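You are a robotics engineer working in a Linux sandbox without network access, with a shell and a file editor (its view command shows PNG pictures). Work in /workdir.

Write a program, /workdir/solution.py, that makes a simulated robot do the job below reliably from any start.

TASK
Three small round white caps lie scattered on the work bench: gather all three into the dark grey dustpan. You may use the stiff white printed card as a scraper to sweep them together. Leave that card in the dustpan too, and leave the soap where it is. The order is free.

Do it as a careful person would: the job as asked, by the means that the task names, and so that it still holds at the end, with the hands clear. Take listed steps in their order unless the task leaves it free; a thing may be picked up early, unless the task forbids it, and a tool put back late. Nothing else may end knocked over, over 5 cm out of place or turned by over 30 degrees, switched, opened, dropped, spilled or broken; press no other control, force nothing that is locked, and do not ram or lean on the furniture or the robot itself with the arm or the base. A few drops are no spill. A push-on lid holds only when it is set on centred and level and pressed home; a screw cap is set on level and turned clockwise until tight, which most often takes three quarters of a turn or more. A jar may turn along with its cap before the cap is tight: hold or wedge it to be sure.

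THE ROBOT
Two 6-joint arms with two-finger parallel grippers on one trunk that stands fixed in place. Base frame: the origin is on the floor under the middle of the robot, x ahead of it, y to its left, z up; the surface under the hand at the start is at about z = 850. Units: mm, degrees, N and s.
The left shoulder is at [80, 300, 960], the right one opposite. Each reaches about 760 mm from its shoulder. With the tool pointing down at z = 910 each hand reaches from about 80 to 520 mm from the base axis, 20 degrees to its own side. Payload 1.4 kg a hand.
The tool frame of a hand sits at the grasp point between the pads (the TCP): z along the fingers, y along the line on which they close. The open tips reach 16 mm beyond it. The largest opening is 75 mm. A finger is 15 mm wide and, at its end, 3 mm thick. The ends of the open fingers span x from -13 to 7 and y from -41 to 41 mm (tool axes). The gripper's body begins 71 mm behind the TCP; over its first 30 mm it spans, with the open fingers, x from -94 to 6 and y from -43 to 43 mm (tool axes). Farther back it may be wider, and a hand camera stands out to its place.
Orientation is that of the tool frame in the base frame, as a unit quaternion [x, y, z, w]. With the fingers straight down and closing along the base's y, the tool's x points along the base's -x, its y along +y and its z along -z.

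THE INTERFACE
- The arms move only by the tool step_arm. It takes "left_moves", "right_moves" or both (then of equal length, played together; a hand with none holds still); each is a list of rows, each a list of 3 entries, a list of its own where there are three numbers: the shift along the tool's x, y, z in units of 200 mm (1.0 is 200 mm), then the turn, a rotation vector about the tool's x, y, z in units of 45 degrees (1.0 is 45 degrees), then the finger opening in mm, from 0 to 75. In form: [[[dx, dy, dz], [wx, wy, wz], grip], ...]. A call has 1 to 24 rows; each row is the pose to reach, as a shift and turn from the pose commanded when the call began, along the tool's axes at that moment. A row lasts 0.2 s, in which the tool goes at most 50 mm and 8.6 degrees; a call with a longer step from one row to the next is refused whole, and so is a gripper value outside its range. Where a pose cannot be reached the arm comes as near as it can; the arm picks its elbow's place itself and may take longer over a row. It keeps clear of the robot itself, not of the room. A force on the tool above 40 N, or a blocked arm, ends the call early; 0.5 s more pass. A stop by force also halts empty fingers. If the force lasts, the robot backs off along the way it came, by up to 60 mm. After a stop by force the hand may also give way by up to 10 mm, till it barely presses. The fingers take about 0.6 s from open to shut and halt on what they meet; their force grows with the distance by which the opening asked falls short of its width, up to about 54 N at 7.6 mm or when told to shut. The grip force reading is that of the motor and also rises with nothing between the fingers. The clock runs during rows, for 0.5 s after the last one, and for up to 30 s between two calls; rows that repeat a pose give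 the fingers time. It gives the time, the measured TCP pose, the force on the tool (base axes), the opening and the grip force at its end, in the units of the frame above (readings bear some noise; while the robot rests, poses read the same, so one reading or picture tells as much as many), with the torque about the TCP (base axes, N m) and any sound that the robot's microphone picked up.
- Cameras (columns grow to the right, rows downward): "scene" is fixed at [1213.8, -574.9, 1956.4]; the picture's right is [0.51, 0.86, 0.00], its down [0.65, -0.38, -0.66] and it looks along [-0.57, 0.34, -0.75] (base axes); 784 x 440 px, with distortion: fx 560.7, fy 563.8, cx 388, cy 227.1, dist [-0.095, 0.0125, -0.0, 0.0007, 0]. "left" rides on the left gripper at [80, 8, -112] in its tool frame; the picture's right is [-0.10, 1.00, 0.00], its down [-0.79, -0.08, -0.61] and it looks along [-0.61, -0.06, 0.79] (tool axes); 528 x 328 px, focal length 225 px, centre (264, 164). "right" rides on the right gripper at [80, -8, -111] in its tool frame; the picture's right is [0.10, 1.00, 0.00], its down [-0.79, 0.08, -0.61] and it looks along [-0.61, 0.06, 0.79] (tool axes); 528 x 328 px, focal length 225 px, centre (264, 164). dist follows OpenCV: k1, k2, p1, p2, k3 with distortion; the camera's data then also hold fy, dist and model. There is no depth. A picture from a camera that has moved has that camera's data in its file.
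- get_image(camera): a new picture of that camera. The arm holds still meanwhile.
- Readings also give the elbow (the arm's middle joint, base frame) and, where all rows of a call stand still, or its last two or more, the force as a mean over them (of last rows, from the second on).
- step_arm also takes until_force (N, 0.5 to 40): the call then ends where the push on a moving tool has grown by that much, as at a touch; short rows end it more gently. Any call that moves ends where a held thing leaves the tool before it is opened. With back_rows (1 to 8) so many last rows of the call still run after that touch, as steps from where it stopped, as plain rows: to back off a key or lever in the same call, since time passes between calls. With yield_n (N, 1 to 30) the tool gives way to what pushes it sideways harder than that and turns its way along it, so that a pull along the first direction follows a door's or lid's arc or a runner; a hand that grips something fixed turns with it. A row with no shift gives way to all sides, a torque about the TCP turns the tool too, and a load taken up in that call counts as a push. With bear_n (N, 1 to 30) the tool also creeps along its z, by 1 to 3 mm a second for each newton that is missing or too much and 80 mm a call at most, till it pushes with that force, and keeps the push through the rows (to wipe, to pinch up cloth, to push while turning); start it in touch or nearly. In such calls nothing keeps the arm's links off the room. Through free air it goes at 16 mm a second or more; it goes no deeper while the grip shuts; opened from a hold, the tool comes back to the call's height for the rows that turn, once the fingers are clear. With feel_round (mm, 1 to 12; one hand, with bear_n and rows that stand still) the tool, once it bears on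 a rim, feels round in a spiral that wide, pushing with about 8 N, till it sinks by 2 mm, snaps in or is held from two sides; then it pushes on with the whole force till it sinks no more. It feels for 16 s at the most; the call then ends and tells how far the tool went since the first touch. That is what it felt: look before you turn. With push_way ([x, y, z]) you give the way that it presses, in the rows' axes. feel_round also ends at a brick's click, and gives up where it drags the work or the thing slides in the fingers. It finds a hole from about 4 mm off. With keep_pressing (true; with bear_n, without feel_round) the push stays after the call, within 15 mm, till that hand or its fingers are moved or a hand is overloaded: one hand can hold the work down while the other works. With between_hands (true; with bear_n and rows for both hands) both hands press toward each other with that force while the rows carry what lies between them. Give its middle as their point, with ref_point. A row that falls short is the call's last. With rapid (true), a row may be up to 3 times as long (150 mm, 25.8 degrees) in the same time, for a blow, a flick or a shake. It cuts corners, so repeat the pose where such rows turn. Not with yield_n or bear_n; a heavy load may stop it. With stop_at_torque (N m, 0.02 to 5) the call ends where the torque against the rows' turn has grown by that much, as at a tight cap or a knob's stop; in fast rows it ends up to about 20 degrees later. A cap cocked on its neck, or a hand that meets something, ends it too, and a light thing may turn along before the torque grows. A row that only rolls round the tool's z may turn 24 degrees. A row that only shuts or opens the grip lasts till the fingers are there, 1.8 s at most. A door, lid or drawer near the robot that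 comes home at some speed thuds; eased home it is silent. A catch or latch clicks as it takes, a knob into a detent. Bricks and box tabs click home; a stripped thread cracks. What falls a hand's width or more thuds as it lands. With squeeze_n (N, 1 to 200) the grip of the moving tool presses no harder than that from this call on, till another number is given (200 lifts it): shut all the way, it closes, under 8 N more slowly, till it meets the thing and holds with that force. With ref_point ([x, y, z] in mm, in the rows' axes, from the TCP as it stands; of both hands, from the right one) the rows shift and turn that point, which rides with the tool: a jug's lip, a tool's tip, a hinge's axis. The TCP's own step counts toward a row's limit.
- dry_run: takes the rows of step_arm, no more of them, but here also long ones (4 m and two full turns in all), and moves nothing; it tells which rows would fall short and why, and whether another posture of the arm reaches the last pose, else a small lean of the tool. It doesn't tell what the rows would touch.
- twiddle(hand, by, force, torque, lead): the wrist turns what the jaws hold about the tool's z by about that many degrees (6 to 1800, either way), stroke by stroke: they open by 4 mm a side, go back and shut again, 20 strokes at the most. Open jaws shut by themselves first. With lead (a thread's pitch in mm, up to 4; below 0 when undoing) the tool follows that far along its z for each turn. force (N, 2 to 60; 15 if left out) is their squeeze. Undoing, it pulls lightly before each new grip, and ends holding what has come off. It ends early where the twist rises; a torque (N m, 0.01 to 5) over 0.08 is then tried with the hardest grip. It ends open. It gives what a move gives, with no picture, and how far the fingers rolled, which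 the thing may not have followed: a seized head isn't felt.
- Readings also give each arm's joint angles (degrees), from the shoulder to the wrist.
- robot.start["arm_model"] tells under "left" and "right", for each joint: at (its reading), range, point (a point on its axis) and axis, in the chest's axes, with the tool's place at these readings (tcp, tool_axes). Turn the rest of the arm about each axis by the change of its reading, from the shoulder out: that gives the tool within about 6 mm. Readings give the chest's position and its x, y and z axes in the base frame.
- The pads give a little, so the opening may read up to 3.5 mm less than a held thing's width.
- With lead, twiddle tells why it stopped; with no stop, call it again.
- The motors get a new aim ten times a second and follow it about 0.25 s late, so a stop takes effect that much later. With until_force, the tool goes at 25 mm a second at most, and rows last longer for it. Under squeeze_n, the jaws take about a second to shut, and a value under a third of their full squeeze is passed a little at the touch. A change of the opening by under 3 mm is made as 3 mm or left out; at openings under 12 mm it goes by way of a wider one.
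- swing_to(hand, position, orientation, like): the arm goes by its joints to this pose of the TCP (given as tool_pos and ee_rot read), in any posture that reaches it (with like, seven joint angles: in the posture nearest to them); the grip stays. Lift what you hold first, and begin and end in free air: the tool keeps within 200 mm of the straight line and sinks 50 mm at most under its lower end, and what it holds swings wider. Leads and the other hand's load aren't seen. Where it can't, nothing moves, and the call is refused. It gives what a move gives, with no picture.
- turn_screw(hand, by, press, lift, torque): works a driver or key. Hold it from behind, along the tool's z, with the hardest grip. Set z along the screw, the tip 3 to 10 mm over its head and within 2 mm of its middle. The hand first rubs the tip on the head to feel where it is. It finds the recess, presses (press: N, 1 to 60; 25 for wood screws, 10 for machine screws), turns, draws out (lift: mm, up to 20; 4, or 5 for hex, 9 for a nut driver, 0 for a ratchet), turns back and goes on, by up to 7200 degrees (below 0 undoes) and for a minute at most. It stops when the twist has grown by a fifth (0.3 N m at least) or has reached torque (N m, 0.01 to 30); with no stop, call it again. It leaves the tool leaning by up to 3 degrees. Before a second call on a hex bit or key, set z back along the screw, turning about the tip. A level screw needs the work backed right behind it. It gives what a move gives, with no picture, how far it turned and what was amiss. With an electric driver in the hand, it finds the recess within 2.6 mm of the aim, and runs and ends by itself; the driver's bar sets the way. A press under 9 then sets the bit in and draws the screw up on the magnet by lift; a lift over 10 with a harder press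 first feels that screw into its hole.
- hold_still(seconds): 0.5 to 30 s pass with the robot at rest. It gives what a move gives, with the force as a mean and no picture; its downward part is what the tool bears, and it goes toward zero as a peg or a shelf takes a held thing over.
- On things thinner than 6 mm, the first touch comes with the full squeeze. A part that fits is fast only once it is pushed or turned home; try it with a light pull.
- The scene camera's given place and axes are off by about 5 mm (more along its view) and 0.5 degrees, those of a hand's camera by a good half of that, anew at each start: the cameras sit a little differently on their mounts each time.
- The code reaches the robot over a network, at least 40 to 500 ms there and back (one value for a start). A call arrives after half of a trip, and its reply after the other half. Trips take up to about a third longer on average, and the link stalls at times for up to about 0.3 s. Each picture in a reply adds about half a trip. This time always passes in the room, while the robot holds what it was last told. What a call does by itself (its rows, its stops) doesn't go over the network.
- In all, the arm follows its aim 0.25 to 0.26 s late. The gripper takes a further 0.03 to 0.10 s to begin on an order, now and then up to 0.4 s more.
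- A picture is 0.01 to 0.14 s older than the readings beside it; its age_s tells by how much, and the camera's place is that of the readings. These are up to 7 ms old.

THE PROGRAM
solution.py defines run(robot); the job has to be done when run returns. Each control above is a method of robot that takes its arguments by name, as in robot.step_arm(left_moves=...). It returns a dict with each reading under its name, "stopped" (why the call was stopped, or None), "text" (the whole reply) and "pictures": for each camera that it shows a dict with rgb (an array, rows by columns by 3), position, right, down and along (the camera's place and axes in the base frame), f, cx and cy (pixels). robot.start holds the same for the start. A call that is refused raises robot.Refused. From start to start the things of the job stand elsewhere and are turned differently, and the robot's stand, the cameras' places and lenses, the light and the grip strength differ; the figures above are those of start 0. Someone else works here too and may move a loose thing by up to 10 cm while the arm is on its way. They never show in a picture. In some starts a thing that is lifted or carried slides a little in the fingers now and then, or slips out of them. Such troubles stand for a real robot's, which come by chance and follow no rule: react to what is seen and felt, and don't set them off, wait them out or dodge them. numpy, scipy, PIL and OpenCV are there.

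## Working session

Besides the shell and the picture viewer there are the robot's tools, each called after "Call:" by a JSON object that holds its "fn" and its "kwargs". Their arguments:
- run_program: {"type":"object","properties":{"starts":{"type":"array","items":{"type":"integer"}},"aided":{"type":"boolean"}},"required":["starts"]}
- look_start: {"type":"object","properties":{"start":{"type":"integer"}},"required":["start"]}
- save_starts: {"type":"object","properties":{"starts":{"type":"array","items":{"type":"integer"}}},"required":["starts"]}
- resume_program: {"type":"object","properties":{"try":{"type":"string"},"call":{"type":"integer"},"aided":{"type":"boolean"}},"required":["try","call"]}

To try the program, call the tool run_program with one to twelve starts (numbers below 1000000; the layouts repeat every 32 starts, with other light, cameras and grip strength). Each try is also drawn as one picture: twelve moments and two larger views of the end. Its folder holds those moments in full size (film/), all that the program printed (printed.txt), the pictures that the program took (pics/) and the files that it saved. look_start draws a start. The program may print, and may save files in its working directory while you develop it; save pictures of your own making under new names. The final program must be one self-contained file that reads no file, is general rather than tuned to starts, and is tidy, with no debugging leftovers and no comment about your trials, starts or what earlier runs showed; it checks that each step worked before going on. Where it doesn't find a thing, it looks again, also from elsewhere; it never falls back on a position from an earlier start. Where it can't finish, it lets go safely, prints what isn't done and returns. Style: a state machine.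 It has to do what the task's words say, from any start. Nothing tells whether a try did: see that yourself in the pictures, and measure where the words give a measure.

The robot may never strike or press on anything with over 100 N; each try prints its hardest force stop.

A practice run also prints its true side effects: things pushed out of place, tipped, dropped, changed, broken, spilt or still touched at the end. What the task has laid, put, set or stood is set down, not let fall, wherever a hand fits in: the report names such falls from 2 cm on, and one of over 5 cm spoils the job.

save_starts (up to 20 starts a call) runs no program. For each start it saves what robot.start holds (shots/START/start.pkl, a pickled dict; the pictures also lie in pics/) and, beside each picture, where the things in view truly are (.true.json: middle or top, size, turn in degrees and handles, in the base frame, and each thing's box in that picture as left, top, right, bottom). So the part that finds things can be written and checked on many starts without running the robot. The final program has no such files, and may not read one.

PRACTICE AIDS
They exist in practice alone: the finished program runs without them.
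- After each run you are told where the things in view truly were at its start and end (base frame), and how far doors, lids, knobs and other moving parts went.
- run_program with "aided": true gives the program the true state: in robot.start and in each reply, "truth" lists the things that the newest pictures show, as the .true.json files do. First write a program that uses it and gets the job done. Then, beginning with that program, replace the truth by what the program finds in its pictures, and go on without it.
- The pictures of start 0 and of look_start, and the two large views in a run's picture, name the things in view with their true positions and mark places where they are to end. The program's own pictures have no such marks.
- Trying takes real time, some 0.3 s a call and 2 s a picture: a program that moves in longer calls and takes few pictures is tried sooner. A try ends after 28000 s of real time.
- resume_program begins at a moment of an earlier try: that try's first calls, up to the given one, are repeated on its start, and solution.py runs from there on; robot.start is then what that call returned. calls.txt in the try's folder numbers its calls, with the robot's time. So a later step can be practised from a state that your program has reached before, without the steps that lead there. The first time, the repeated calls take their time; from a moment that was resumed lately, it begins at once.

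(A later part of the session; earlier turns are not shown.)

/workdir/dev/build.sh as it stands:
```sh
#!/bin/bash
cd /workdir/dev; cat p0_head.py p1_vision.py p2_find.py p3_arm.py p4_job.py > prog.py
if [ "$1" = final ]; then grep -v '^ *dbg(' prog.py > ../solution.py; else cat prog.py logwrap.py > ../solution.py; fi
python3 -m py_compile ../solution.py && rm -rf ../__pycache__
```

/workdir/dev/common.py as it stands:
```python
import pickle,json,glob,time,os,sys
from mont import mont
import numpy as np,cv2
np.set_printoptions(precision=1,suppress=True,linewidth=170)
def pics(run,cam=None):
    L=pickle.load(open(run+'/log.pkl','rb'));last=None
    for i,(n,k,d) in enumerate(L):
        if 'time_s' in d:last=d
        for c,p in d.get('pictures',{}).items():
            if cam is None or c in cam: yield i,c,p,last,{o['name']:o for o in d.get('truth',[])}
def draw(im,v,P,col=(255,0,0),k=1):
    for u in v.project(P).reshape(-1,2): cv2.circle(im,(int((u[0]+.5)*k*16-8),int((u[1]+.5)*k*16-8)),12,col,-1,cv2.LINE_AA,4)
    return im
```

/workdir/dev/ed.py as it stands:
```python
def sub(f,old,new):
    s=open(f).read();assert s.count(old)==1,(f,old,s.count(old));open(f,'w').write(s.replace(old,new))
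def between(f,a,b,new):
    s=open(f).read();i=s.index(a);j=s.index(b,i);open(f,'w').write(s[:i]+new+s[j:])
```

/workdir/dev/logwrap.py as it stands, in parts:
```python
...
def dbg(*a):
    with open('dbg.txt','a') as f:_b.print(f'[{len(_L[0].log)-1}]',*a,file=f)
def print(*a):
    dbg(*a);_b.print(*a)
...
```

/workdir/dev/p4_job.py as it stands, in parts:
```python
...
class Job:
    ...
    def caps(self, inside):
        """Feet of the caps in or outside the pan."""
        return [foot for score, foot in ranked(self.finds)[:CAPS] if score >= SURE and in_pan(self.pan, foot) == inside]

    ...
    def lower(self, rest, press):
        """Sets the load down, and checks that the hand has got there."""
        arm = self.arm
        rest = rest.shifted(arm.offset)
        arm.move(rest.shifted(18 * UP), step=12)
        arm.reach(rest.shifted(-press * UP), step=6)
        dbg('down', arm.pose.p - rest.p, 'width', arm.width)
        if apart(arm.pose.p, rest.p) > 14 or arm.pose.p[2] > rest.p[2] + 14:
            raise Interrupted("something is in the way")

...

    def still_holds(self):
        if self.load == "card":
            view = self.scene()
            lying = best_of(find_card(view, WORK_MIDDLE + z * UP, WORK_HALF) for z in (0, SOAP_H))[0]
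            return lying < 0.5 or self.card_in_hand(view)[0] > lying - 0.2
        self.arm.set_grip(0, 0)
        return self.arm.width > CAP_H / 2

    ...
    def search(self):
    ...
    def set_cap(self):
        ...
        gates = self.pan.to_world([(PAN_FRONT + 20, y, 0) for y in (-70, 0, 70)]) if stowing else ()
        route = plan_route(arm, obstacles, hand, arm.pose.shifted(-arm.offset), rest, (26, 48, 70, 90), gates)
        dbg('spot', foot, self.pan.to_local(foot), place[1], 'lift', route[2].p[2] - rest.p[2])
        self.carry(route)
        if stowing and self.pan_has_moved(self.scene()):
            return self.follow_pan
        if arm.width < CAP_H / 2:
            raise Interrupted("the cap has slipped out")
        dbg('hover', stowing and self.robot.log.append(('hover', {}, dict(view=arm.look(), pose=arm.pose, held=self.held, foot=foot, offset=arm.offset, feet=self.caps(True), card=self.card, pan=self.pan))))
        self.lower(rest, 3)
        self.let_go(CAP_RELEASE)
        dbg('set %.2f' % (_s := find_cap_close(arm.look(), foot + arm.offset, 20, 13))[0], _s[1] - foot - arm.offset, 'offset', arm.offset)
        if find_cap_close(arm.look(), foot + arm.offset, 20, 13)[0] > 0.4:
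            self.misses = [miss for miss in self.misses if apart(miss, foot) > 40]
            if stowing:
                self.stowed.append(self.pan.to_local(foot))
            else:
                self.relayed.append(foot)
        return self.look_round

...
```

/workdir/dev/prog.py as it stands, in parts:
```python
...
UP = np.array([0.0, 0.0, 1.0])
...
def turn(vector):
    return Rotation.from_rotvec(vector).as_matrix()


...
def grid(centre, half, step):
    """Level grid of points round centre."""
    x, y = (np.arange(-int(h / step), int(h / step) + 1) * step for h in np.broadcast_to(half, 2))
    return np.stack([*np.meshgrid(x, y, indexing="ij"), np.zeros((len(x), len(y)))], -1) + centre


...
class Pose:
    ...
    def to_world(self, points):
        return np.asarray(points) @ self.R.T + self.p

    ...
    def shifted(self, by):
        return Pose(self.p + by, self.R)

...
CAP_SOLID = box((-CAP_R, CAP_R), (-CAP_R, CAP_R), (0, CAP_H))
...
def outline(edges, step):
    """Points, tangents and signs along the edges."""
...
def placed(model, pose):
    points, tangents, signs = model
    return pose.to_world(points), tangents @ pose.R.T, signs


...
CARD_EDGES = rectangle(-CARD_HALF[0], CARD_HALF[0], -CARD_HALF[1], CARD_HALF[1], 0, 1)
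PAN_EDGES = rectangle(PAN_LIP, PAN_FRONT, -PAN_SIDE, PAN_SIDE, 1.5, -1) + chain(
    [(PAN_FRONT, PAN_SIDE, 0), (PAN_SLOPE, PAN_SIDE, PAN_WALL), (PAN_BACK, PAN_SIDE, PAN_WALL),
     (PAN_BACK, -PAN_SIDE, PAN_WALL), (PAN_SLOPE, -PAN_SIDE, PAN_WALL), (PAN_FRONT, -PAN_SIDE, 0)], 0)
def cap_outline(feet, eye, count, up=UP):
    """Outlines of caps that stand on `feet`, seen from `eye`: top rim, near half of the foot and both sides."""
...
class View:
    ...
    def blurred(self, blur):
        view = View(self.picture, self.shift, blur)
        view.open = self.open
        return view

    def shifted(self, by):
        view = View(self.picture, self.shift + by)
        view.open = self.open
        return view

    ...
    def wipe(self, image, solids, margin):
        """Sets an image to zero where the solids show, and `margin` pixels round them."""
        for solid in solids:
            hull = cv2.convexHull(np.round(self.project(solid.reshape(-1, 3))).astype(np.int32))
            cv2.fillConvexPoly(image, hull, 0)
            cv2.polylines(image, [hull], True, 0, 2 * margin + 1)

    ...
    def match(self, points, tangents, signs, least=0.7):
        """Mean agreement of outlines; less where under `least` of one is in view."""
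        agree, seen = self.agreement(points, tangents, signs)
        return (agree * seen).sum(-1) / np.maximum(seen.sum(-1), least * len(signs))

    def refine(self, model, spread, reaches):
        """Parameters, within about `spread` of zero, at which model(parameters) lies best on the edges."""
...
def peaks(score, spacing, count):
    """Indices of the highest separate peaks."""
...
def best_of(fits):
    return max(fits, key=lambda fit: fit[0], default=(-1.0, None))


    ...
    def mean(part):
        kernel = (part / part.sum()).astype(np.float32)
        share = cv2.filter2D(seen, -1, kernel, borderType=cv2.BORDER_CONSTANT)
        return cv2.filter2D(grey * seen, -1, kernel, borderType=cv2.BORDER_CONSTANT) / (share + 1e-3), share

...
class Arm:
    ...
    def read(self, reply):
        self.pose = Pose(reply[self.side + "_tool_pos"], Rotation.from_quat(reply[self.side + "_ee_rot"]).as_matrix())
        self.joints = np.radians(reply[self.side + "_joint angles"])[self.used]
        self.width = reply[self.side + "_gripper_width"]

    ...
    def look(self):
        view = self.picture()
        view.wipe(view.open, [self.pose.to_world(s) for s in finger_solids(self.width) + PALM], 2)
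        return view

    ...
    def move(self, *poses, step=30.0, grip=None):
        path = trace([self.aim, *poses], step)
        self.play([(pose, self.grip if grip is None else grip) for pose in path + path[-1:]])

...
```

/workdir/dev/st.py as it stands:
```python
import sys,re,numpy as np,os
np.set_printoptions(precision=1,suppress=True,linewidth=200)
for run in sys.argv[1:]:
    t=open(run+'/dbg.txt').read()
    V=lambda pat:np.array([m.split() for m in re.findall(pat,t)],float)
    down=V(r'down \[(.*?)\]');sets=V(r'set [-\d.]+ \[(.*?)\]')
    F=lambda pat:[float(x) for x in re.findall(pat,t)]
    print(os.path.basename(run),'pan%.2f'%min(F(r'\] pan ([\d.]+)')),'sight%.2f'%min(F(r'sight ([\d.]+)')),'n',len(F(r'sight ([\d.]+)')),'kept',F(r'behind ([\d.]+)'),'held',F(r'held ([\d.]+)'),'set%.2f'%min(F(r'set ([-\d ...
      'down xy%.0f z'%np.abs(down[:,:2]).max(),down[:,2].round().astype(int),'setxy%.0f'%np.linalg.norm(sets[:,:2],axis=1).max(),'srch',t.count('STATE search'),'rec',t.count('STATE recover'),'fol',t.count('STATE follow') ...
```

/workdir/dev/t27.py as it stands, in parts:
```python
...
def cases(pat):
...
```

View /tmp/m.png

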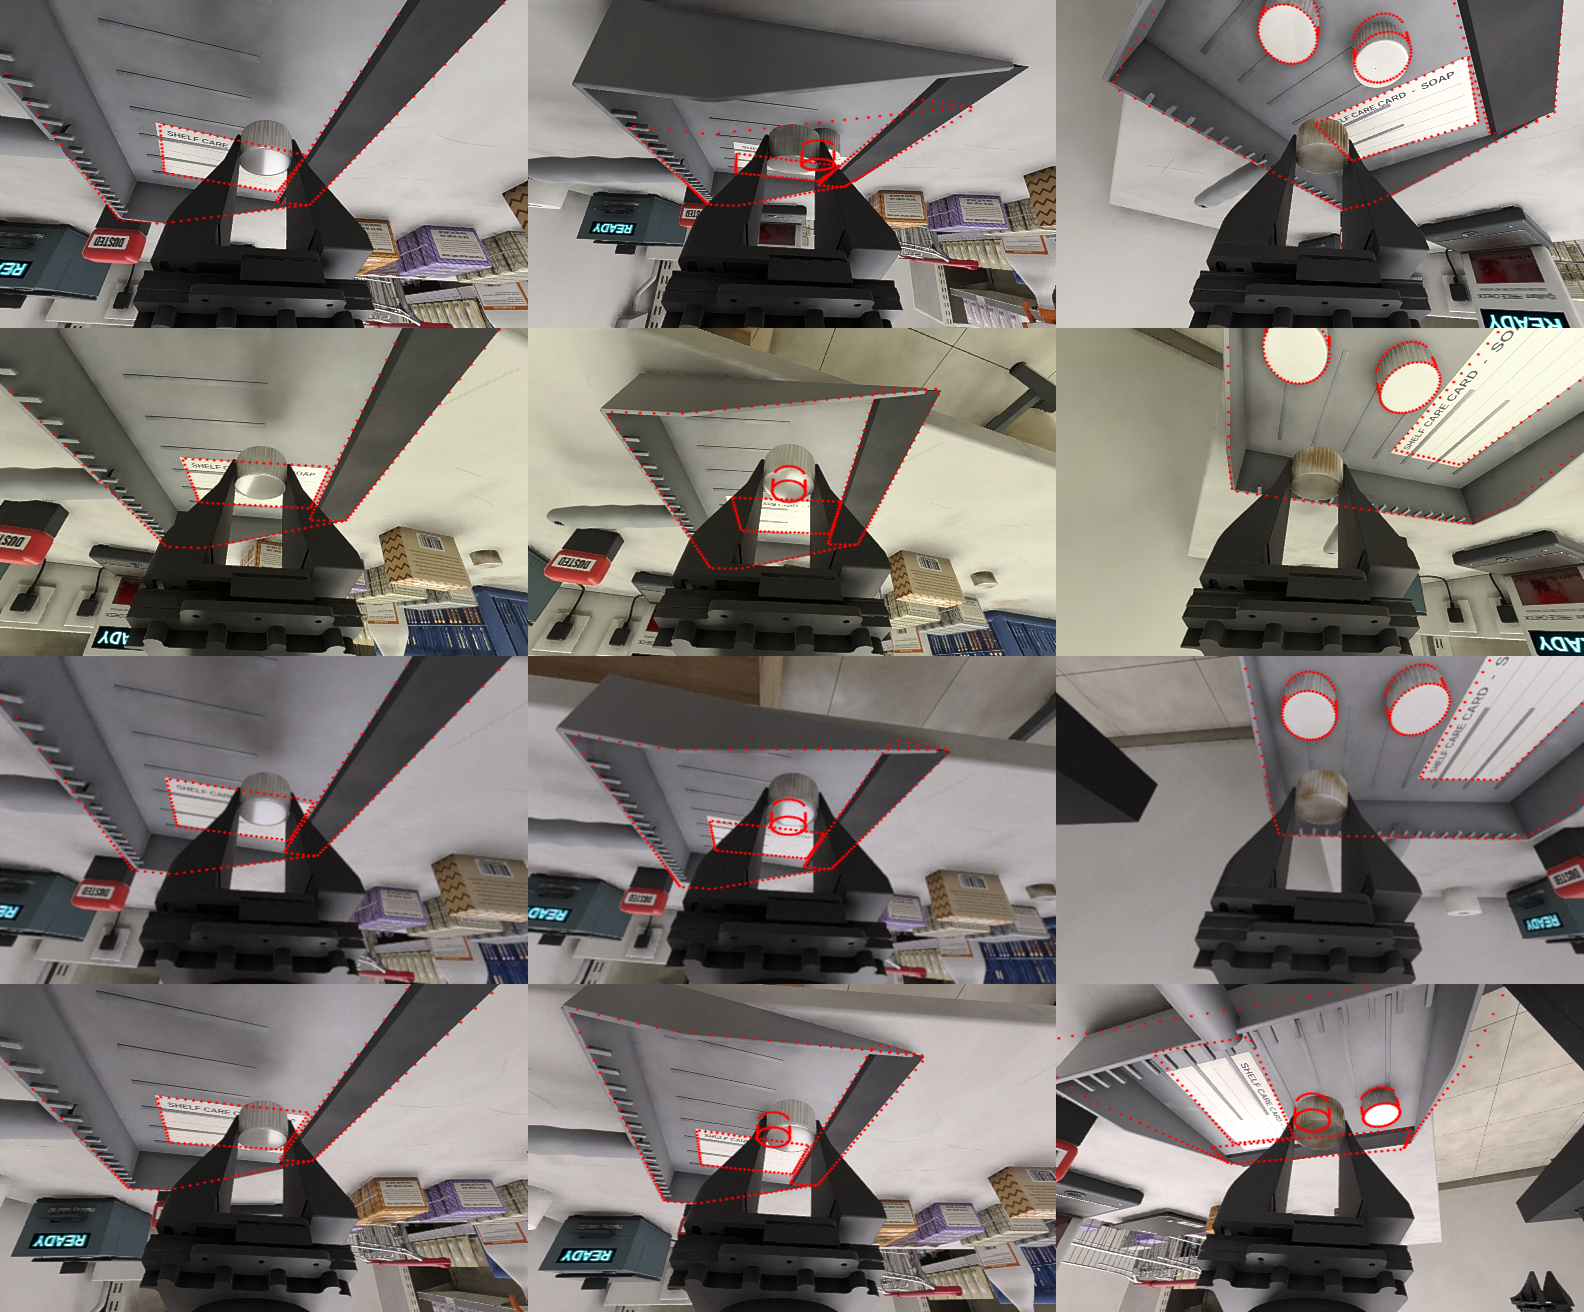

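```bash
cd /workdir/dev; cat > t29.py <<'E'
from t27 import *
from multiprocessing import Pool
def find_contents(view, spot, pan, feet, card, half,sp=8,zs=(-7.,0,7),yaws=(-5,0,5),spread=(8, 8, 5, 3,3,3),n=3,step=4.,reaches=(12,8, 5, 3, 1.5, 1.5)):
    fixed = [placed(outline(PAN_EDGES, sp), pan),placed(outline(CARD_EDGES, 6), card)]
    def model(x):
        change = Pose(spot + x[:3], turn(np.radians(x[3:]))) @ Pose(-spot)
        parts = [placed(f, change) for f in fixed] + [cap_outline(change.to_world(foot), view.camera.p, 48, change.R[:, 2]) for foot in feet]
        return [np.concatenate(both) for both in zip(*parts)]
    steps = np.arange(-half, half + 0.1, step)
    shifts = np.stack(np.meshgrid(steps, steps, zs, indexing="ij"), -1)
    soft = view.blurred(2.5)
    fits = []
    for yaw in yaws:
        points, tangents, signs = model(np.r_[0,0,0,0,0,yaw])
        score = np.array([soft.match(points + plane[..., None, :], tangents, signs,.3) for plane in shifts])
        for index in peaks(score, 2, n):
            x0=np.r_[shifts[index],0,0,yaw]
            x = x0+view.refine(lambda x: model(x0+x), spread, reaches)
            fits.append((view.match(*model(x),.3), x))
    s,x=best_of(fits)
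    return s,x,model
C=list(cases('../runs/024*'))
def one(a):
    k,piv,kw=a
    run,i,v,d,pose,held,card,pan,e,st=C[k];o=d['offset'];t=time.time()
    s,x,model=find_contents(v,pose.to_world(held.p) if piv else d['foot']+o,pan.shifted(o),[f+o for f in d['feet']],card.shifted(o),32,**kw)
    return np.r_[s,x,e,time.time()-t]
if __name__=='__main__':
  for piv,kw in [(0,{}),(1,{}),(1,dict(yaws=(0,),n=6)),(1,dict(yaws=(0,),n=6,reaches=(20,12,8,5,3,1.5))),(1,dict(reaches=(20,12,8,5,3,1.5))),(1,dict(yaws=(-4,4)))]:
    R=np.array(Pool(8).map(one,[(k,piv,kw) for k in range(len(C))]))
    left=R[:,7:9]+R[:,1:3];l=np.hypot(*left.T)
    print(piv,kw,'left',np.percentile(l,[50,90,100]),'mean',left.mean(0),'score',np.sort(R[:,0])[:6]*100,'worst',[(round(l[i]),round(R[i,0],2)) for i in np.argsort(-l)[:4]],'t',R[:,-1].max())
E
nproc; OMP_NUM_THREADS=1 python3 t29.py
```

```text
2
0 {} left [ 5.6  7.8 13.9] mean [-0.9  3. ] score [56.7 62.4 65.3 67.8 68.6 69.6] worst [(14, np.float64(0.77)), (8, np.float64(0.81)), (8, np.float64(0.8)), (8, np.float64(0.8))] t 6.909684896469116
1 {} left [ 4.7  7.5 10. ] mean [-1.3  2.8] score [56.7 57.4 65.7 68.4 68.5 70. ] worst [(10, np.float64(0.77)), (8, np.float64(0.8)), (8, np.float64(0.75)), (8, np.float64(0.76))] t 6.782340049743652
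1 {'yaws': (0,), 'n': 6} left [ 5.   9.2 16. ] mean [-1.   3.1] score [49.7 51.5 51.7 56.7 57.5 63.4] worst [(16, np.float64(0.5)), (12, np.float64(0.51)), (11, np.float64(0.52)), (10, np.float64(0.77))] t 4.083540439605713
1 {'yaws': (0,), 'n': 6, 'reaches': (20, 12, 8, 5, 3, 1.5)} left [5.2 7.4 9.9] mean [-1.4  3.2] score [58.7 59.7 60.1 62.4 67.6 68.8] worst [(10, np.float64(0.76)), (9, np.float64(0.62)), (8, np.float64(0.79)), (7, np.float64(0.8))] t 4.064034700393677
1 {'reaches': (20, 12, 8, 5, 3, 1.5)} left [ 5.2  7.7 10.9] mean [-1.3  3. ] score [58.3 59.9 61.2 66.3 68.8 69. ] worst [(11, np.float64(0.6)), (10, np.float64(0.77)), (9, np.float64(0.69)), (8, np.float64(0.79))] t 6.315340042114258
1 {'yaws': (-4, 4)} left [4.9 7.6 9.8] mean [-1.2  3.2] score [56.1 57.  62.2 65.2 68.5 69.3] worst [(10, np.float64(0.76)), (9, np.float64(0.62)), (8, np.float64(0.8)), (8, np.float64(0.76))] t 4.480636119842529
```

```bash
cd /workdir/dev; python3 - <<'E'
from ed import *
s=open('p2_find.py').read()
s+='''

def find_pan_close(view, pivot, pan, card, feet):
    """Score of the pan with its contents in a hand's view, and by how much they show off their places at `pivot`."""
    outlines = [placed(outline(edges, spacing), pose)
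                for edges, spacing, pose in ((PAN_EDGES, 8, pan), (CARD_EDGES, 6, card)) if pose is not None]

    def model(x):
        change = Pose(pivot + x[:3], turn(np.radians(x[3:]))) @ Pose(-pivot)
        parts = [placed(part, change) for part in outlines]
        parts += [cap_outline(change.to_world(foot), view.camera.p, 48, change.R[:, 2]) for foot in feet]
        return [np.concatenate(each) for each in zip(*parts)]

    shifts = np.stack([grid(z * UP, 32, 4) for z in (-7, 0, 7)])
    soft, fits = view.blurred(2.5), []
    for skew in (-4 * UP, 4 * UP):
        points, tangents, signs = model(np.r_[0, 0, 0, skew])
        score = np.array([soft.match(points + plane[..., None, :], tangents, signs, 0.3) for plane in shifts])
        for index in peaks(score, 2, 3):
            guess = np.r_[shifts[index], skew]
            x = guess + view.refine(lambda x: model(guess + x), (8, 8, 5, 3, 3, 3), (12, 8, 5, 3, 1.5, 1.5))
            fits.append((view.match(*model(x), 0.3), x[:3]))
    return best_of(fits)
'''
open('p2_find.py','w').write(s)
between('p4_job.py',"        dbg('hover'","        self.lower(rest, 3)",'''        if stowing:
            self.align_with_pan()
''')
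sub('p4_job.py','''    def still_holds(self):''','''    def align_with_pan(self):
        """Takes the offset anew above the pan, for it changes with the arm's posture."""
        view = self.arm.look()
        foot = self.arm.pose.to_world(self.held.p)
        view.wipe(view.open, [CAP_SOLID + foot], 3)
        offset = self.arm.offset
        score, off = find_pan_close(view.shifted(-offset), foot - offset, self.pan, self.card, self.caps(True))
        dbg(f'align {score:.2f}', off)
        if score > 0.55:
            self.arm.offset = offset + off * (1, 1, 0)

    def still_holds(self):''')
sub('p4_job.py','''        arm.move(rest.shifted(18 * UP), step=12)
''','''        arm.move(Pose([*rest.p[:2], arm.aim.p[2]], rest.R), rest.shifted(18 * UP), step=12)
''')
E
./build.sh; awk 'length>120' p*.py | grep -v dbg | head
```

```text
(no output)
```

Call:
{"fn": "run_program", "kwargs": {"starts": [106,21,96,100022,111,112,113,114,116,117]}}

```text
start 106: the program ran to its end; ended at 204 s after 136 calls; force stops 0; side effects: none; picture: runs/025_start106/film.png
truly, at the start (base frame, mm): lime shampoo cap middle [410.0, -30.0, 860.0], turned 90.0 degrees; dustpan middle [473.0, -417.0, 882.0], turned 83.0 degrees; gummy bottle cap middle [560.0, 120.0, 860.0], turned 90.0 degrees; musk shampoo cap middle [430.0, 90.0, 860.0], turned 90.0 degrees; shelf care card middle [550.0, -20.0, 914.0], turned 90.0 degrees; shea soap box middle [550.0, -20.0, 882.0], turned 90.0 degrees; self-inking stamp middle [670.0, -520.0, 894.0], turned -90.0 degrees; stamp's sprung foot middle [670.0, -520.0, 869.0], slid to -0.0 (shut 0.0, open 12.0); sticky herbal soap pack middle [730.0, -180.0, 878.0], turned 90.0 degrees; dusty rose soap pack middle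 [730.0, 195.0, 879.0], turned 90.0 degrees; dusty aqua soap pack middle [720.0, -50.0, 878.0], turned 90.0 degrees; dusty lemon soap pack middle [740.0, 80.0, 878.0], turned 90.0 degrees
truly, at the end (base frame, mm): lime shampoo cap middle [468.0, -343.0, 864.0], turned 45.0 degrees; dustpan middle [474.0, -417.0, 882.0], turned 83.0 degrees; gummy bottle cap middle [463.0, -392.0, 864.0], turned -100.0 degrees; musk shampoo cap middle [412.0, -356.0, 864.0], turned 54.0 degrees; shelf care card middle [532.0, -367.0, 854.0], turned 83.0 degrees
truly, parts that move: stamp's sprung foot slides from 0 (shut) to 12 (open) mm: -0 at the start, -0 to -0 on the way, -0 at the end; scan key slides from 0 (shut) to 2 (open) mm: -0 at the start, -0 to -0 on the way, -0 at the end; kitchen scale tare button slides from 0 (shut) to 2 (open) mm: -0 at the start, -0 to -0 on the way, -0 at the end; top pedestal drawer slides from 0 (shut) to 455 (open) mm: 0 at the start, 0 to 0 on the way, 0 at the end
Done: the three caps and the card lie in the dustpan.

start 21: the program ran to its end; ended at 214 s after 127 calls; force stops 0; side effects: none; picture: runs/025_start21/film.png
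truly, at the start (base frame, mm): lime shampoo cap middle [360.0, 70.0, 860.0], turned 90.0 degrees; dustpan middle [405.0, -298.0, 882.0], turned 90.0 degrees; gummy bottle cap middle [510.0, 220.0, 860.0], turned 90.0 degrees; musk shampoo cap middle [380.0, 190.0, 860.0], turned 90.0 degrees; shelf care card middle [500.0, 80.0, 914.0], turned 90.0 degrees; shea soap box middle [500.0, 80.0, 882.0], turned 90.0 degrees; dusty rose soap pack middle [680.0, 295.0, 879.0], turned 90.0 degrees; self-inking stamp middle [620.0, -420.0, 894.0], turned -90.0 degrees; stamp's sprung foot middle [620.0, -420.0, 869.0], slid to -0.0 (shut 0.0, open 12.0); dusty lemon soap pack middle [690.0, 180.0, 878.0], turned 90.0 degrees; sticky herbal soap pack middle [680.0, -80.0, 878.0], turned 90.0 degrees; dusty aqua soap pack middle [670.0, 50.0, 878.0], turned 90.0 degrees; wad of shrink film middle [800.0, 353.0, 855.0], its own corners [[783.0, 341.0, 850.0], [818.0, 384.0, 858.0], [827.0, 362.0, 859.0], [775.0, 322.0, 852.0]], 24% lying open; scan key middle [800.0, -320.0, 879.0], slid to -0.0 (shut 0.0, open 2.0)
truly, at the end (base frame, mm): lime shampoo cap middle [388.0, -226.0, 864.0], turned 52.0 degrees; dustpan middle [405.0, -298.0, 882.0], turned 90.0 degrees; gummy bottle cap middle [385.0, -278.0, 864.0], turned -95.0 degrees; musk shampoo cap middle [336.0, -241.0, 864.0], turned 43.0 degrees; shelf care card middle [459.0, -241.0, 854.0], turned 92.0 degrees
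truly, parts that move: stamp's sprung foot slides from 0 (shut) to 12 (open) mm: -0 at the start, -0 to -0 on the way, -0 at the end; scan key slides from 0 (shut) to 2 (open) mm: -0 at the start, -0 to -0 on the way, -0 at the end; top pedestal drawer slides from 0 (shut) to 455 (open) mm: 0 at the start, 0 to 0 on the way, 0 at the end
Done: the three caps and the card lie in the dustpan.

start 96: the program ran to its end; ended at 310 s after 172 calls; force stops 0; side effects: none; picture: runs/025_start96/film.png
truly, at the start (base frame, mm): lime shampoo cap middle [410.0, 20.0, 860.0], turned 90.0 degrees; dustpan middle [474.0, -362.0, 882.0], turned 80.0 degrees; gummy bottle cap middle [560.0, 170.0, 860.0], turned 90.0 degrees; musk shampoo cap middle [430.0, 140.0, 860.0], turned 90.0 degrees; shelf care card middle [550.0, 30.0, 914.0], turned 90.0 degrees; shea soap box middle [550.0, 30.0, 882.0], turned 90.0 degrees; self-inking stamp middle [670.0, -470.0, 894.0], turned -90.0 degrees; stamp's sprung foot middle [670.0, -470.0, 869.0], slid to -0.0 (shut 0.0, open 12.0); dusty rose soap pack middle [730.0, 245.0, 879.0], turned 90.0 degrees; sticky herbal soap pack middle [730.0, -130.0, 878.0], turned 90.0 degrees; dusty lemon soap pack middle [740.0, 130.0, 878.0], turned 90.0 degrees; dusty aqua soap pack middle [720.0, 0.0, 878.0], turned 90.0 degrees
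truly, at the end (base frame, mm): lime shampoo cap middle [471.0, -283.0, 864.0], turned 46.0 degrees; dustpan middle [474.0, -357.0, 882.0], turned 79.0 degrees; gummy bottle cap middle [411.0, -320.0, 864.0], turned -92.0 degrees; musk shampoo cap middle [406.0, -270.0, 864.0], turned 40.0 degrees; shelf care card middle [534.0, -312.0, 854.0], turned 74.0 degrees
truly, parts that move: stamp's sprung foot slides from 0 (shut) to 12 (open) mm: -0 at the start, -0 to -0 on the way, -0 at the end; scan key slides from 0 (shut) to 2 (open) mm: -0 at the start, -0 to -0 on the way, -0 at the end; kitchen scale tare button slides from 0 (shut) to 2 (open) mm: -0 at the start, -0 to -0 on the way, -0 at the end
Done: the three caps and the card lie in the dustpan.

start 100022: the program ran to its end; ended at 173 s after 126 calls; force stops 0; side effects: none; picture: runs/025_start100022/film.png
truly, at the start (base frame, mm): lime shampoo cap middle [460.0, -30.0, 860.0], turned 90.0 degrees; dustpan middle [489.0, -374.0, 882.0], turned 85.0 degrees; gummy bottle cap middle [610.0, 120.0, 860.0], turned 90.0 degrees; musk shampoo cap middle [480.0, 90.0, 860.0], turned 90.0 degrees; shelf care card middle [600.0, -20.0, 914.0], turned 90.0 degrees; shea soap box middle [600.0, -20.0, 882.0], turned 90.0 degrees; self-inking stamp middle [720.0, -520.0, 894.0], turned -90.0 degrees; stamp's sprung foot middle [720.0, -520.0, 869.0], slid to -0.0 (shut 0.0, open 12.0); dusty rose soap pack middle [780.0, 195.0, 879.0], turned 90.0 degrees; sticky herbal soap pack middle [780.0, -180.0, 878.0], turned 90.0 degrees; dusty aqua soap pack middle [770.0, -50.0, 878.0], turned 90.0 degrees
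truly, at the end (base frame, mm): lime shampoo cap middle [478.0, -301.0, 864.0], turned 54.0 degrees; dustpan middle [488.0, -371.0, 882.0], turned 84.0 degrees; gummy bottle cap middle [441.0, -345.0, 864.0], turned -85.0 degrees; musk shampoo cap middle [426.0, -295.0, 864.0], turned 68.0 degrees; shelf care card middle [544.0, -320.0, 854.0], turned 84.0 degrees
truly, parts that move: stamp's sprung foot slides from 0 (shut) to 12 (open) mm: -0 at the start, -0 to -0 on the way, -0 at the end
Done: the three caps and the card lie in the dustpan.

start 111: the program ran to its end; ended at 179 s after 128 calls; force stops 0; side effects: none; picture: runs/025_start111/film.png
truly, at the start (base frame, mm): lime shampoo cap middle [460.0, -30.0, 860.0], turned 90.0 degrees; dustpan middle [550.0, -358.0, 882.0], turned 90.0 degrees; gummy bottle cap middle [610.0, 120.0, 860.0], turned 90.0 degrees; musk shampoo cap middle [480.0, 90.0, 860.0], turned 90.0 degrees; shelf care card middle [600.0, -20.0, 914.0], turned 90.0 degrees; shea soap box middle [600.0, -20.0, 882.0], turned 90.0 degrees; dusty rose soap pack middle [780.0, 195.0, 879.0], turned 90.0 degrees; dusty lemon soap pack middle [790.0, 80.0, 878.0], turned 90.0 degrees
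truly, at the end (base frame, mm): lime shampoo cap middle [480.0, -287.0, 864.0], turned 57.0 degrees; dustpan middle [550.0, -358.0, 882.0], turned 90.0 degrees; gummy bottle cap middle [499.0, -336.0, 864.0], turned -51.0 degrees; musk shampoo cap middle [624.0, -271.0, 864.0], turned 49.0 degrees; shelf care card middle [584.0, -334.0, 854.0], turned -1.0 degrees
truly, parts that move: stamp's sprung foot slides from 0 (shut) to 12 (open) mm: -0 at the start, -0 to -0 on the way, -0 at the end; scan key slides from 0 (shut) to 2 (open) mm: -0 at the start, -0 to -0 on the way, -0 at the end
Done: the three caps and the card lie in the dustpan.

start 112: the program ran to its end; ended at 207 s after 139 calls; force stops 0; side effects: none; picture: runs/025_start112/film.png
truly, at the start (base frame, mm): lime shampoo cap middle [410.0, 20.0, 860.0], turned 90.0 degrees; dustpan middle [479.0, -317.0, 882.0], turned 84.0 degrees; gummy bottle cap middle [560.0, 170.0, 860.0], turned 90.0 degrees; musk shampoo cap middle [430.0, 140.0, 860.0], turned 90.0 degrees; shelf care card middle [550.0, 30.0, 914.0], turned 90.0 degrees; shea soap box middle [550.0, 30.0, 882.0], turned 90.0 degrees; self-inking stamp middle [670.0, -470.0, 894.0], turned -90.0 degrees; stamp's sprung foot middle [670.0, -470.0, 869.0], slid to -0.0 (shut 0.0, open 12.0); dusty rose soap pack middle [730.0, 245.0, 879.0], turned 90.0 degrees; sticky herbal soap pack middle [730.0, -130.0, 878.0], turned 90.0 degrees; dusty lemon soap pack middle [740.0, 130.0, 878.0], turned 90.0 degrees; dusty aqua soap pack middle [720.0, 0.0, 878.0], turned 90.0 degrees
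truly, at the end (base frame, mm): lime shampoo cap middle [470.0, -245.0, 864.0], turned 49.0 degrees; dustpan middle [479.0, -317.0, 882.0], turned 84.0 degrees; gummy bottle cap middle [436.0, -288.0, 864.0], turned -51.0 degrees; musk shampoo cap middle [402.0, -239.0, 864.0], turned 41.0 degrees; shelf care card middle [536.0, -265.0, 854.0], turned 86.0 degrees
truly, parts that move: stamp's sprung foot slides from 0 (shut) to 12 (open) mm: -0 at the start, -0 to -0 on the way, -0 at the end; scan key slides from 0 (shut) to 2 (open) mm: -0 at the start, -0 to -0 on the way, -0 at the end; kitchen scale tare button slides from 0 (shut) to 2 (open) mm: -0 at the start, -0 to -0 on the way, -0 at the end
Done: the three caps and the card lie in the dustpan.

start 113: the program ran to its end; ended at 208 s after 126 calls; force stops 0; side effects: none; picture: runs/025_start113/film.png
truly, at the start (base frame, mm): lime shampoo cap middle [460.0, -30.0, 860.0], turned 90.0 degrees; dustpan middle [550.0, -367.0, 882.0], turned 95.0 degrees; gummy bottle cap middle [610.0, 120.0, 860.0], turned 90.0 degrees; musk shampoo cap middle [480.0, 90.0, 860.0], turned 90.0 degrees; shelf care card middle [600.0, -20.0, 914.0], turned 90.0 degrees; shea soap box middle [600.0, -20.0, 882.0], turned 90.0 degrees; dusty rose soap pack middle [780.0, 195.0, 879.0], turned 90.0 degrees
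truly, at the end (base frame, mm): lime shampoo cap middle [525.0, -297.0, 864.0], turned 56.0 degrees; dustpan middle [550.0, -367.0, 882.0], turned 95.0 degrees; gummy bottle cap middle [530.0, -351.0, 864.0], turned -19.0 degrees; musk shampoo cap middle [479.0, -322.0, 864.0], turned 65.0 degrees; shelf care card middle [600.0, -303.0, 854.0], turned 92.0 degrees
truly, parts that move: stamp's sprung foot slides from 0 (shut) to 12 (open) mm: -0 at the start, -0 to -0 on the way, -0 at the end; scan key slides from 0 (shut) to 2 (open) mm: -0 at the start, -0 to -0 on the way, -0 at the end; kitchen scale tare button slides from 0 (shut) to 2 (open) mm: -0 at the start, -0 to -0 on the way, -0 at the end; top pedestal drawer slides from 0 (shut) to 455 (open) mm: 0 at the start, 0 to 0 on the way, 0 at the end
Done: the three caps and the card lie in the dustpan.

start 114: the program ran to its end; ended at 192 s after 141 calls; force stops 0; side effects: none; picture: runs/025_start114/film.png
truly, at the start (base frame, mm): lime shampoo cap middle [410.0, 20.0, 860.0], turned 90.0 degrees; dustpan middle [476.0, -279.0, 882.0], turned 105.0 degrees; gummy bottle cap middle [560.0, 170.0, 860.0], turned 90.0 degrees; musk shampoo cap middle [430.0, 140.0, 860.0], turned 90.0 degrees; shelf care card middle [550.0, 30.0, 914.0], turned 90.0 degrees; shea soap box middle [550.0, 30.0, 882.0], turned 90.0 degrees; dusty rose soap pack middle [730.0, 245.0, 879.0], turned 90.0 degrees; dusty lemon soap pack middle [740.0, 130.0, 878.0], turned 90.0 degrees; self-inking stamp middle [670.0, -470.0, 894.0], turned -90.0 degrees; stamp's sprung foot middle [670.0, -470.0, 869.0], slid to -0.0 (shut 0.0, open 12.0); dusty aqua soap pack middle [720.0, 0.0,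 878.0], turned 90.0 degrees
truly, at the end (base frame, mm): lime shampoo cap middle [438.0, -209.0, 864.0], turned 58.0 degrees; dustpan middle [474.0, -275.0, 882.0], turned 104.0 degrees; gummy bottle cap middle [421.0, -267.0, 864.0], turned -42.0 degrees; musk shampoo cap middle [371.0, -228.0, 864.0], turned 39.0 degrees; shelf care card middle [507.0, -210.0, 854.0], turned 103.0 degrees
truly, parts that move: stamp's sprung foot slides from 0 (shut) to 12 (open) mm: -0 at the start, -0 to -0 on the way, -0 at the end; scan key slides from 0 (shut) to 2 (open) mm: -0 at the start, -0 to -0 on the way, -0 at the end
Done: the three caps and the card lie in the dustpan.

start 116: the program ran to its end; ended at 231 s after 123 calls; force stops 0; side effects: none; picture: runs/025_start116/film.png
truly, at the start (base frame, mm): lime shampoo cap middle [460.0, 20.0, 860.0], turned 90.0 degrees; dustpan middle [550.0, -308.0, 882.0], turned 90.0 degrees; gummy bottle cap middle [610.0, 170.0, 860.0], turned 90.0 degrees; musk shampoo cap middle [480.0, 140.0, 860.0], turned 90.0 degrees; shelf care card middle [600.0, 30.0, 914.0], turned 90.0 degrees; shea soap box middle [600.0, 30.0, 882.0], turned 90.0 degrees; dusty rose soap pack middle [780.0, 245.0, 879.0], turned 90.0 degrees; dusty lemon soap pack middle [790.0, 130.0, 878.0], turned 90.0 degrees; self-inking stamp middle [720.0, -470.0, 894.0], turned -90.0 degrees; stamp's sprung foot middle [720.0, -470.0, 869.0], slid to -0.0 (shut 0.0, open 12.0)
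truly, at the end (base frame, mm): lime shampoo cap middle [534.0, -242.0, 864.0], turned 58.0 degrees; dustpan middle [550.0, -308.0, 882.0], turned 90.0 degrees; gummy bottle cap middle [531.0, -285.0, 864.0], turned -77.0 degrees; musk shampoo cap middle [486.0, -257.0, 864.0], turned 50.0 degrees; shelf care card middle [599.0, -249.0, 854.0], turned 90.0 degrees
truly, parts that move: stamp's sprung foot slides from 0 (shut) to 12 (open) mm: -0 at the start, -0 to -0 on the way, -0 at the end; scan key slides from 0 (shut) to 2 (open) mm: -0 at the start, -0 to -0 on the way, -0 at the end; kitchen scale tare button slides from 0 (shut) to 2 (open) mm: -0 at the start, -0 to -0 on the way, -0 at the end
Done: the three caps and the card lie in the dustpan.

start 117: the program ran to its end; ended at 189 s after 143 calls; force stops 0; side effects: none; picture: runs/025_start117/film.png
truly, at the start (base frame, mm): lime shampoo cap middle [360.0, 70.0, 860.0], turned 90.0 degrees; dustpan middle [405.0, -298.0, 882.0], turned 90.0 degrees; gummy bottle cap middle [510.0, 220.0, 860.0], turned 90.0 degrees; musk shampoo cap middle [380.0, 190.0, 860.0], turned 90.0 degrees; shelf care card middle [500.0, 80.0, 914.0], turned 90.0 degrees; shea soap box middle [500.0, 80.0, 882.0], turned 90.0 degrees; dusty rose soap pack middle [680.0, 295.0, 879.0], turned 90.0 degrees; self-inking stamp middle [620.0, -420.0, 894.0], turned -90.0 degrees; stamp's sprung foot middle [620.0, -420.0, 869.0], slid to -0.0 (shut 0.0, open 12.0); dusty lemon soap pack middle [690.0, 180.0, 878.0], turned 90.0 degrees; sticky herbal soap pack middle [680.0, -80.0, 878.0], turned 90.0 degrees; dusty aqua soap pack middle [670.0, 50.0, 878.0], turned 90.0 degrees; wad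 of shrink film middle [800.0, 353.0, 855.0], its own corners [[783.0, 341.0, 850.0], [818.0, 384.0, 858.0], [827.0, 362.0, 859.0], [775.0, 322.0, 852.0]], 24% lying open
truly, at the end (base frame, mm): lime shampoo cap middle [390.0, -225.0, 864.0], turned 51.0 degrees; dustpan middle [405.0, -298.0, 882.0], turned 90.0 degrees; gummy bottle cap middle [356.0, -277.0, 864.0], turned -80.0 degrees; musk shampoo cap middle [322.0, -225.0, 864.0], turned 35.0 degrees; shelf care card middle [458.0, -243.0, 854.0], turned 92.0 degrees
truly, parts that move: stamp's sprung foot slides from 0 (shut) to 12 (open) mm: -0 at the start, -0 to -0 on the way, -0 at the end
Done: the three caps and the card lie in the dustpan.
```

```bash
cd /workdir/dev; python3 st.py ../runs/025*; cat > t30.py <<'E'
import sys,re,glob,numpy as np,ast
np.set_printoptions(precision=1,suppress=True,linewidth=200)
E=[]
for run in sorted(glob.glob(sys.argv[1])):
    T=open(run+'/dbg.txt').read();out=[]
    for m in re.finditer(r'spot \[([^\]]*)\] \[([^\]]*)\] ([-\d.]+) lift ([\d.]+)\n\[\d+\] align ([-\d.]+) \[(.*?)\]',T):
        foot=np.array(m[1].split(),float)
        c=ast.literal_eval(re.search(r'caps (\[.*\])',T[m.end():])[1])
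        e=min((np.array(p)-foot[:2] for s,p in c),key=np.linalg.norm)
        out.append(f"{m[5]} {np.array(m[6].split(),float)[:2].round()} e{e.round()}");E.append(np.hypot(*e))
    print(run[12:],' | '.join(out))
print(np.percentile(E,[50,90,100]))
E
python3 t30.py '../runs/025*'; grep -vE "sight|caps|STATE decide" ../runs/025_start96/dbg.txt | cut -c1-150
```

```text
025_start100022 pan0.96 sight0.62 n 17 kept [0.21] held [0.97] set0.75 w 0.0 down xy3 z [ 3 -1 -2  0 -2] setxy5 srch 1 rec 0 fol 0
025_start106 pan1.02 sight0.58 n 17 kept [0.29] held [0.96] set0.71 w 0.0 down xy2 z [ 1 -2 -4  1 -3] setxy8 srch 2 rec 0 fol 0
025_start111 pan1.10 sight0.65 n 17 kept [0.15] held [0.88] set0.74 w 0.0 down xy5 z [4 3 5 0 4] setxy10 srch 2 rec 0 fol 0
025_start112 pan1.07 sight0.58 n 18 kept [0.19] held [0.95] set0.62 w 0.0 down xy2 z [1 2 1 1 0 0] setxy5 srch 0 rec 0 fol 0
025_start113 pan1.04 sight0.64 n 17 kept [0.11] held [0.11] set0.67 w 0.0 down xy2 z [-1 -2 -3  6  2] setxy2 srch 1 rec 0 fol 0
025_start114 pan0.94 sight0.62 n 18 kept [0.06] held [0.98] set0.70 w 0.0 down xy2 z [-1  3  1 -2  1 -2] setxy7 srch 1 rec 0 fol 0
025_start116 pan1.03 sight0.76 n 16 kept [0.12] held [0.94] set0.66 w 0.0 down xy3 z [-1 -2 -2  2 -2] setxy7 srch 1 rec 0 fol 0
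025_start117 pan0.99 sight0.46 n 20 kept [0.21] held [0.99] set0.65 w 0.0 down xy5 z [ 4 -1  1 -3  0 -3] setxy9 srch 0 rec 0 fol 0
025_start21 pan1.02 sight0.59 n 18 kept [0.22] held [0.93] set0.67 w 0.0 down xy5 z [ 4 -3 -3  2 -2] setxy8 srch 1 rec 0 fol 0
025_start96 pan1.05 sight0.48 n 25 kept [0.04] held [0.97] set0.75 w 0.0 down xy2 z [ 1 -1  5 -2  1 -2] setxy10 srch 1 rec 0 fol 0
start100022 0.83 [ 4. -6.] e[-1.  2.] | 0.78 [ 5. -1.] e[-2.  2.] | 0.84 [ 10. -10.] e[0. 5.]
start106 0.84 [  6. -11.] e[0. 5.] | 0.78 [  6. -15.] e[-5.  3.] | 0.85 [  4. -29.] e[4. 8.]
start111 0.85 [-0. -7.] e[ 3. -4.] | 0.83 [  5. -10.] e[ 9. -2.] | 0.59 [ -1. -12.] e[-2. -0.]
start112 0.64 [ 0. -4.] e[-2. -2.] | 0.66 [-2. -6.] e[-2. -1.] | 0.77 [-5. -8.] e[4. 3.]
start113 0.83 [-1. -1.] e[1. 5.] | 0.72 [ 3. -5.] e[ 4. -1.] | 0.87 [-6. -8.] e[0. 4.]
start114 0.86 [-5.  5.] e[-5.  3.] | 0.89 [-6.  6.] e[-9.  9.] | 0.66 [ 3. -1.] e[-3.  0.]
start116 0.71 [ 4. -9.] e[ 0. -1.] | 0.72 [ 11. -10.] e[ 3. -2.] | 0.72 [  7. -14.] e[-2.  6.]
start117 0.75 [ 7. -3.] e[-3.  5.] | 0.67 [ 4. -0.] e[-2.  5.] | 0.77 [  7. -14.] e[-1.  4.]
start21 0.70 [14. -7.] e[-0.  5.] | 0.68 [15. -7.] e[-2.  8.] | 0.84 [ 15. -24.] e[-6.  6.]
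start96 0.73 [ 10. -11.] e[-1. 10.] | 0.78 [  8. -10.] e[5. 6.] | 0.84 [  2. -13.] e[-2.  9.]
[ 5.2  9.1 12.7]
[0] STATE prepare
[3] mount [-3.6 -0.4  0.6]
[6] mount [ 1.4  0.4 -2.9]
[6] STATE look_round
[7] pan 1.05 [ 486.9 -343.4  849.9] 79.56494053349405
[7] card 0.91 [559.    5.7 914. ] 89.61492230160523
[7] STATE take_card
[7] how (3, 0, 6, -90)
[10] STATE look_round
[13] pan 1.05 [ 487.5 -343.5  850. ] 79.19176518977449
[13] card 0.91 [559.    5.6 914. ] 89.7382150140016
[13] STATE take_card
[13] how (3, 0, 6, -90)
[24] left behind 0.04
[24] STATE lay_card
[25] rest [ 13.9 -21.8  50.8] [ 0.8 -0.2 -0.6] held [-3.1  0.  41.4]
[28] held 0.97 [-4.2  6.   0.1] [ 0.1  0.4 -2.8]
[30] down [2.5 0.5 1.2] width 0.0
[32] STATE look_round
[35] pan 1.05 [ 487.4 -343.5  849.9] 79.2796262280573
[35] card 0.92 [ 539.5 -333.5  852. ] 75.2620747360569
[35] STATE take_cap
[35] plan right [ 0.  39.2 20. ] [ 10.4 -40.1  20. ]
[46] width 31.8 rest [-1.1 -1.9 -1.7]
[46] STATE set_cap
[47] spot [ 476.1 -311.9  853.9] [29. 17.  4.] -1.62298914261532 lift 26.0
[51] align 0.73 [ 10.  -10.9   0.5]
[53] down [ 0.  -0.3 -1.2] width 31.5
[56] set 0.77 [ 1.6  7.9 -1.4] offset [-1.3 22.9  3. ]
[57] STATE look_round
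[60] pan 1.06 [ 488.1 -340.2  849.9] 79.04087755329353
[60] card again 0.91 [ 540.2 -331.2  852. ] 74.92374030331963
[60] STATE take_cap
[60] plan left [11.3 27.2 34. ] [  3.  -26.1  20. ]
[63] STATE look_round
[66] pan 1.06 [ 488.  -340.2  849.9] 79.06478634714372
[66] card again 0.91 [ 540.1 -331.2  852. ] 74.83714430937124
[66] STATE take_cap
[66] plan left [10.5 47.4 34. ] [  3.  -26.3  20. ]
[77] width 32.0 rest [-1.1 -0.7 -3.9]
[77] STATE set_cap
[77] spot [424.   6. 850.] [327.8 128.6   0.2] -38.93340854106082 lift 26.0
[81] down [1.3 0.1 5. ] width 31.8
[84] set 0.86 [-1.5  5.6 -2.5] offset [-7.6 34.6 -7.8]
[85] STATE look_round
[88] pan 1.06 [ 488.1 -340.3  849.9] 79.05714240933509
[88] card again 0.91 [ 540.2 -331.2  852. ] 74.84399449768569
[88] STATE take_cap
[88] plan right [ 0.5 39.9 20. ] [ 10.6 -39.   20. ]
[91] STATE look_round
[94] pan 1.06 [ 488.1 -340.3  849.9] 79.05675940761022
[94] card again 0.91 [ 540.2 -331.2  852. ] 74.85441523870662
[94] STATE take_cap
[94] plan right [ 0.5 39.9 20. ] [ 10.6 -39.   20. ]
[103] width 31.8 rest [ 1.6 -3.4 -3.4]
[103] STATE set_cap
[104] spot [ 410.1 -295.6  853.9] [29. 85.  4.] 0.7294984918848118 lift 48.0
[108] align 0.78 [  8.5 -10.1   1. ]
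[110] down [ 0.8 -0.3 -1.7] width 31.8
[113] set 0.79 [ 4.4  8.2 -0.9] offset [-3.1 23.4  3.5]
[114] STATE look_round
[117] pan 1.05 [ 487.5 -338.2  849.9] 78.89608406002219
[117] card again 0.92 [ 540.2 -329.9  852. ] 74.55802732889907
[117] STATE search
[120] STATE take_cap
[120] plan left [inf nan nan] [ 6.  3. 20.]
[131] width 32.3 rest [ 1.3 -2.3 -3.5]
[131] STATE set_cap
[131] spot [424.   6. 850.] [325.5 128.6   0.2] -38.93340854106082 lift 26.0
[135] down [ 2.4 -1.   1. ] width 32.1
[138] set 0.75 [-0.6  2.9 -3.5] offset [-2.4 30.6 -7.8]
[139] STATE look_round
[142] pan 1.05 [ 487.6 -338.1  849.9] 78.90570288034745
[142] card again 0.92 [ 540.2 -329.9  852. ] 74.59105928356973
[142] STATE take_cap
[142] plan right [13.  38.7 20. ] [ 10.5 -38.7  20. ]
[145] STATE look_round
[148] pan 1.05 [ 487.6 -338.1  849.9] 78.90251244264297
[148] card again 0.92 [ 540.2 -329.9  852. ] 74.62669279244948
[148] STATE take_cap
[148] plan right [11.6 38.7 20. ] [ 10.5 -38.7  20. ]
[157] width 31.8 rest [ 1.8 -4.5 -0.3]
[157] STATE set_cap
[158] spot [ 416.7 -346.6  853.9] [-22.  68.   4.] -102.43390525097911 lift 48.0
[163] align 0.84 [  1.7 -12.8   5.2]
[165] down [-0.1  0.1 -2.1] width 31.8
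[168] set 0.84 [ 1.  10.1 -2. ] offset [-10.3  23.8  -0.1]
[169] STATE look_round
[172] pan 1.05 [ 487.5 -338.1  849.9] 78.90747868854318
[172] card again 0.92 [ 540.2 -329.9  852. ] 74.53551648572
```

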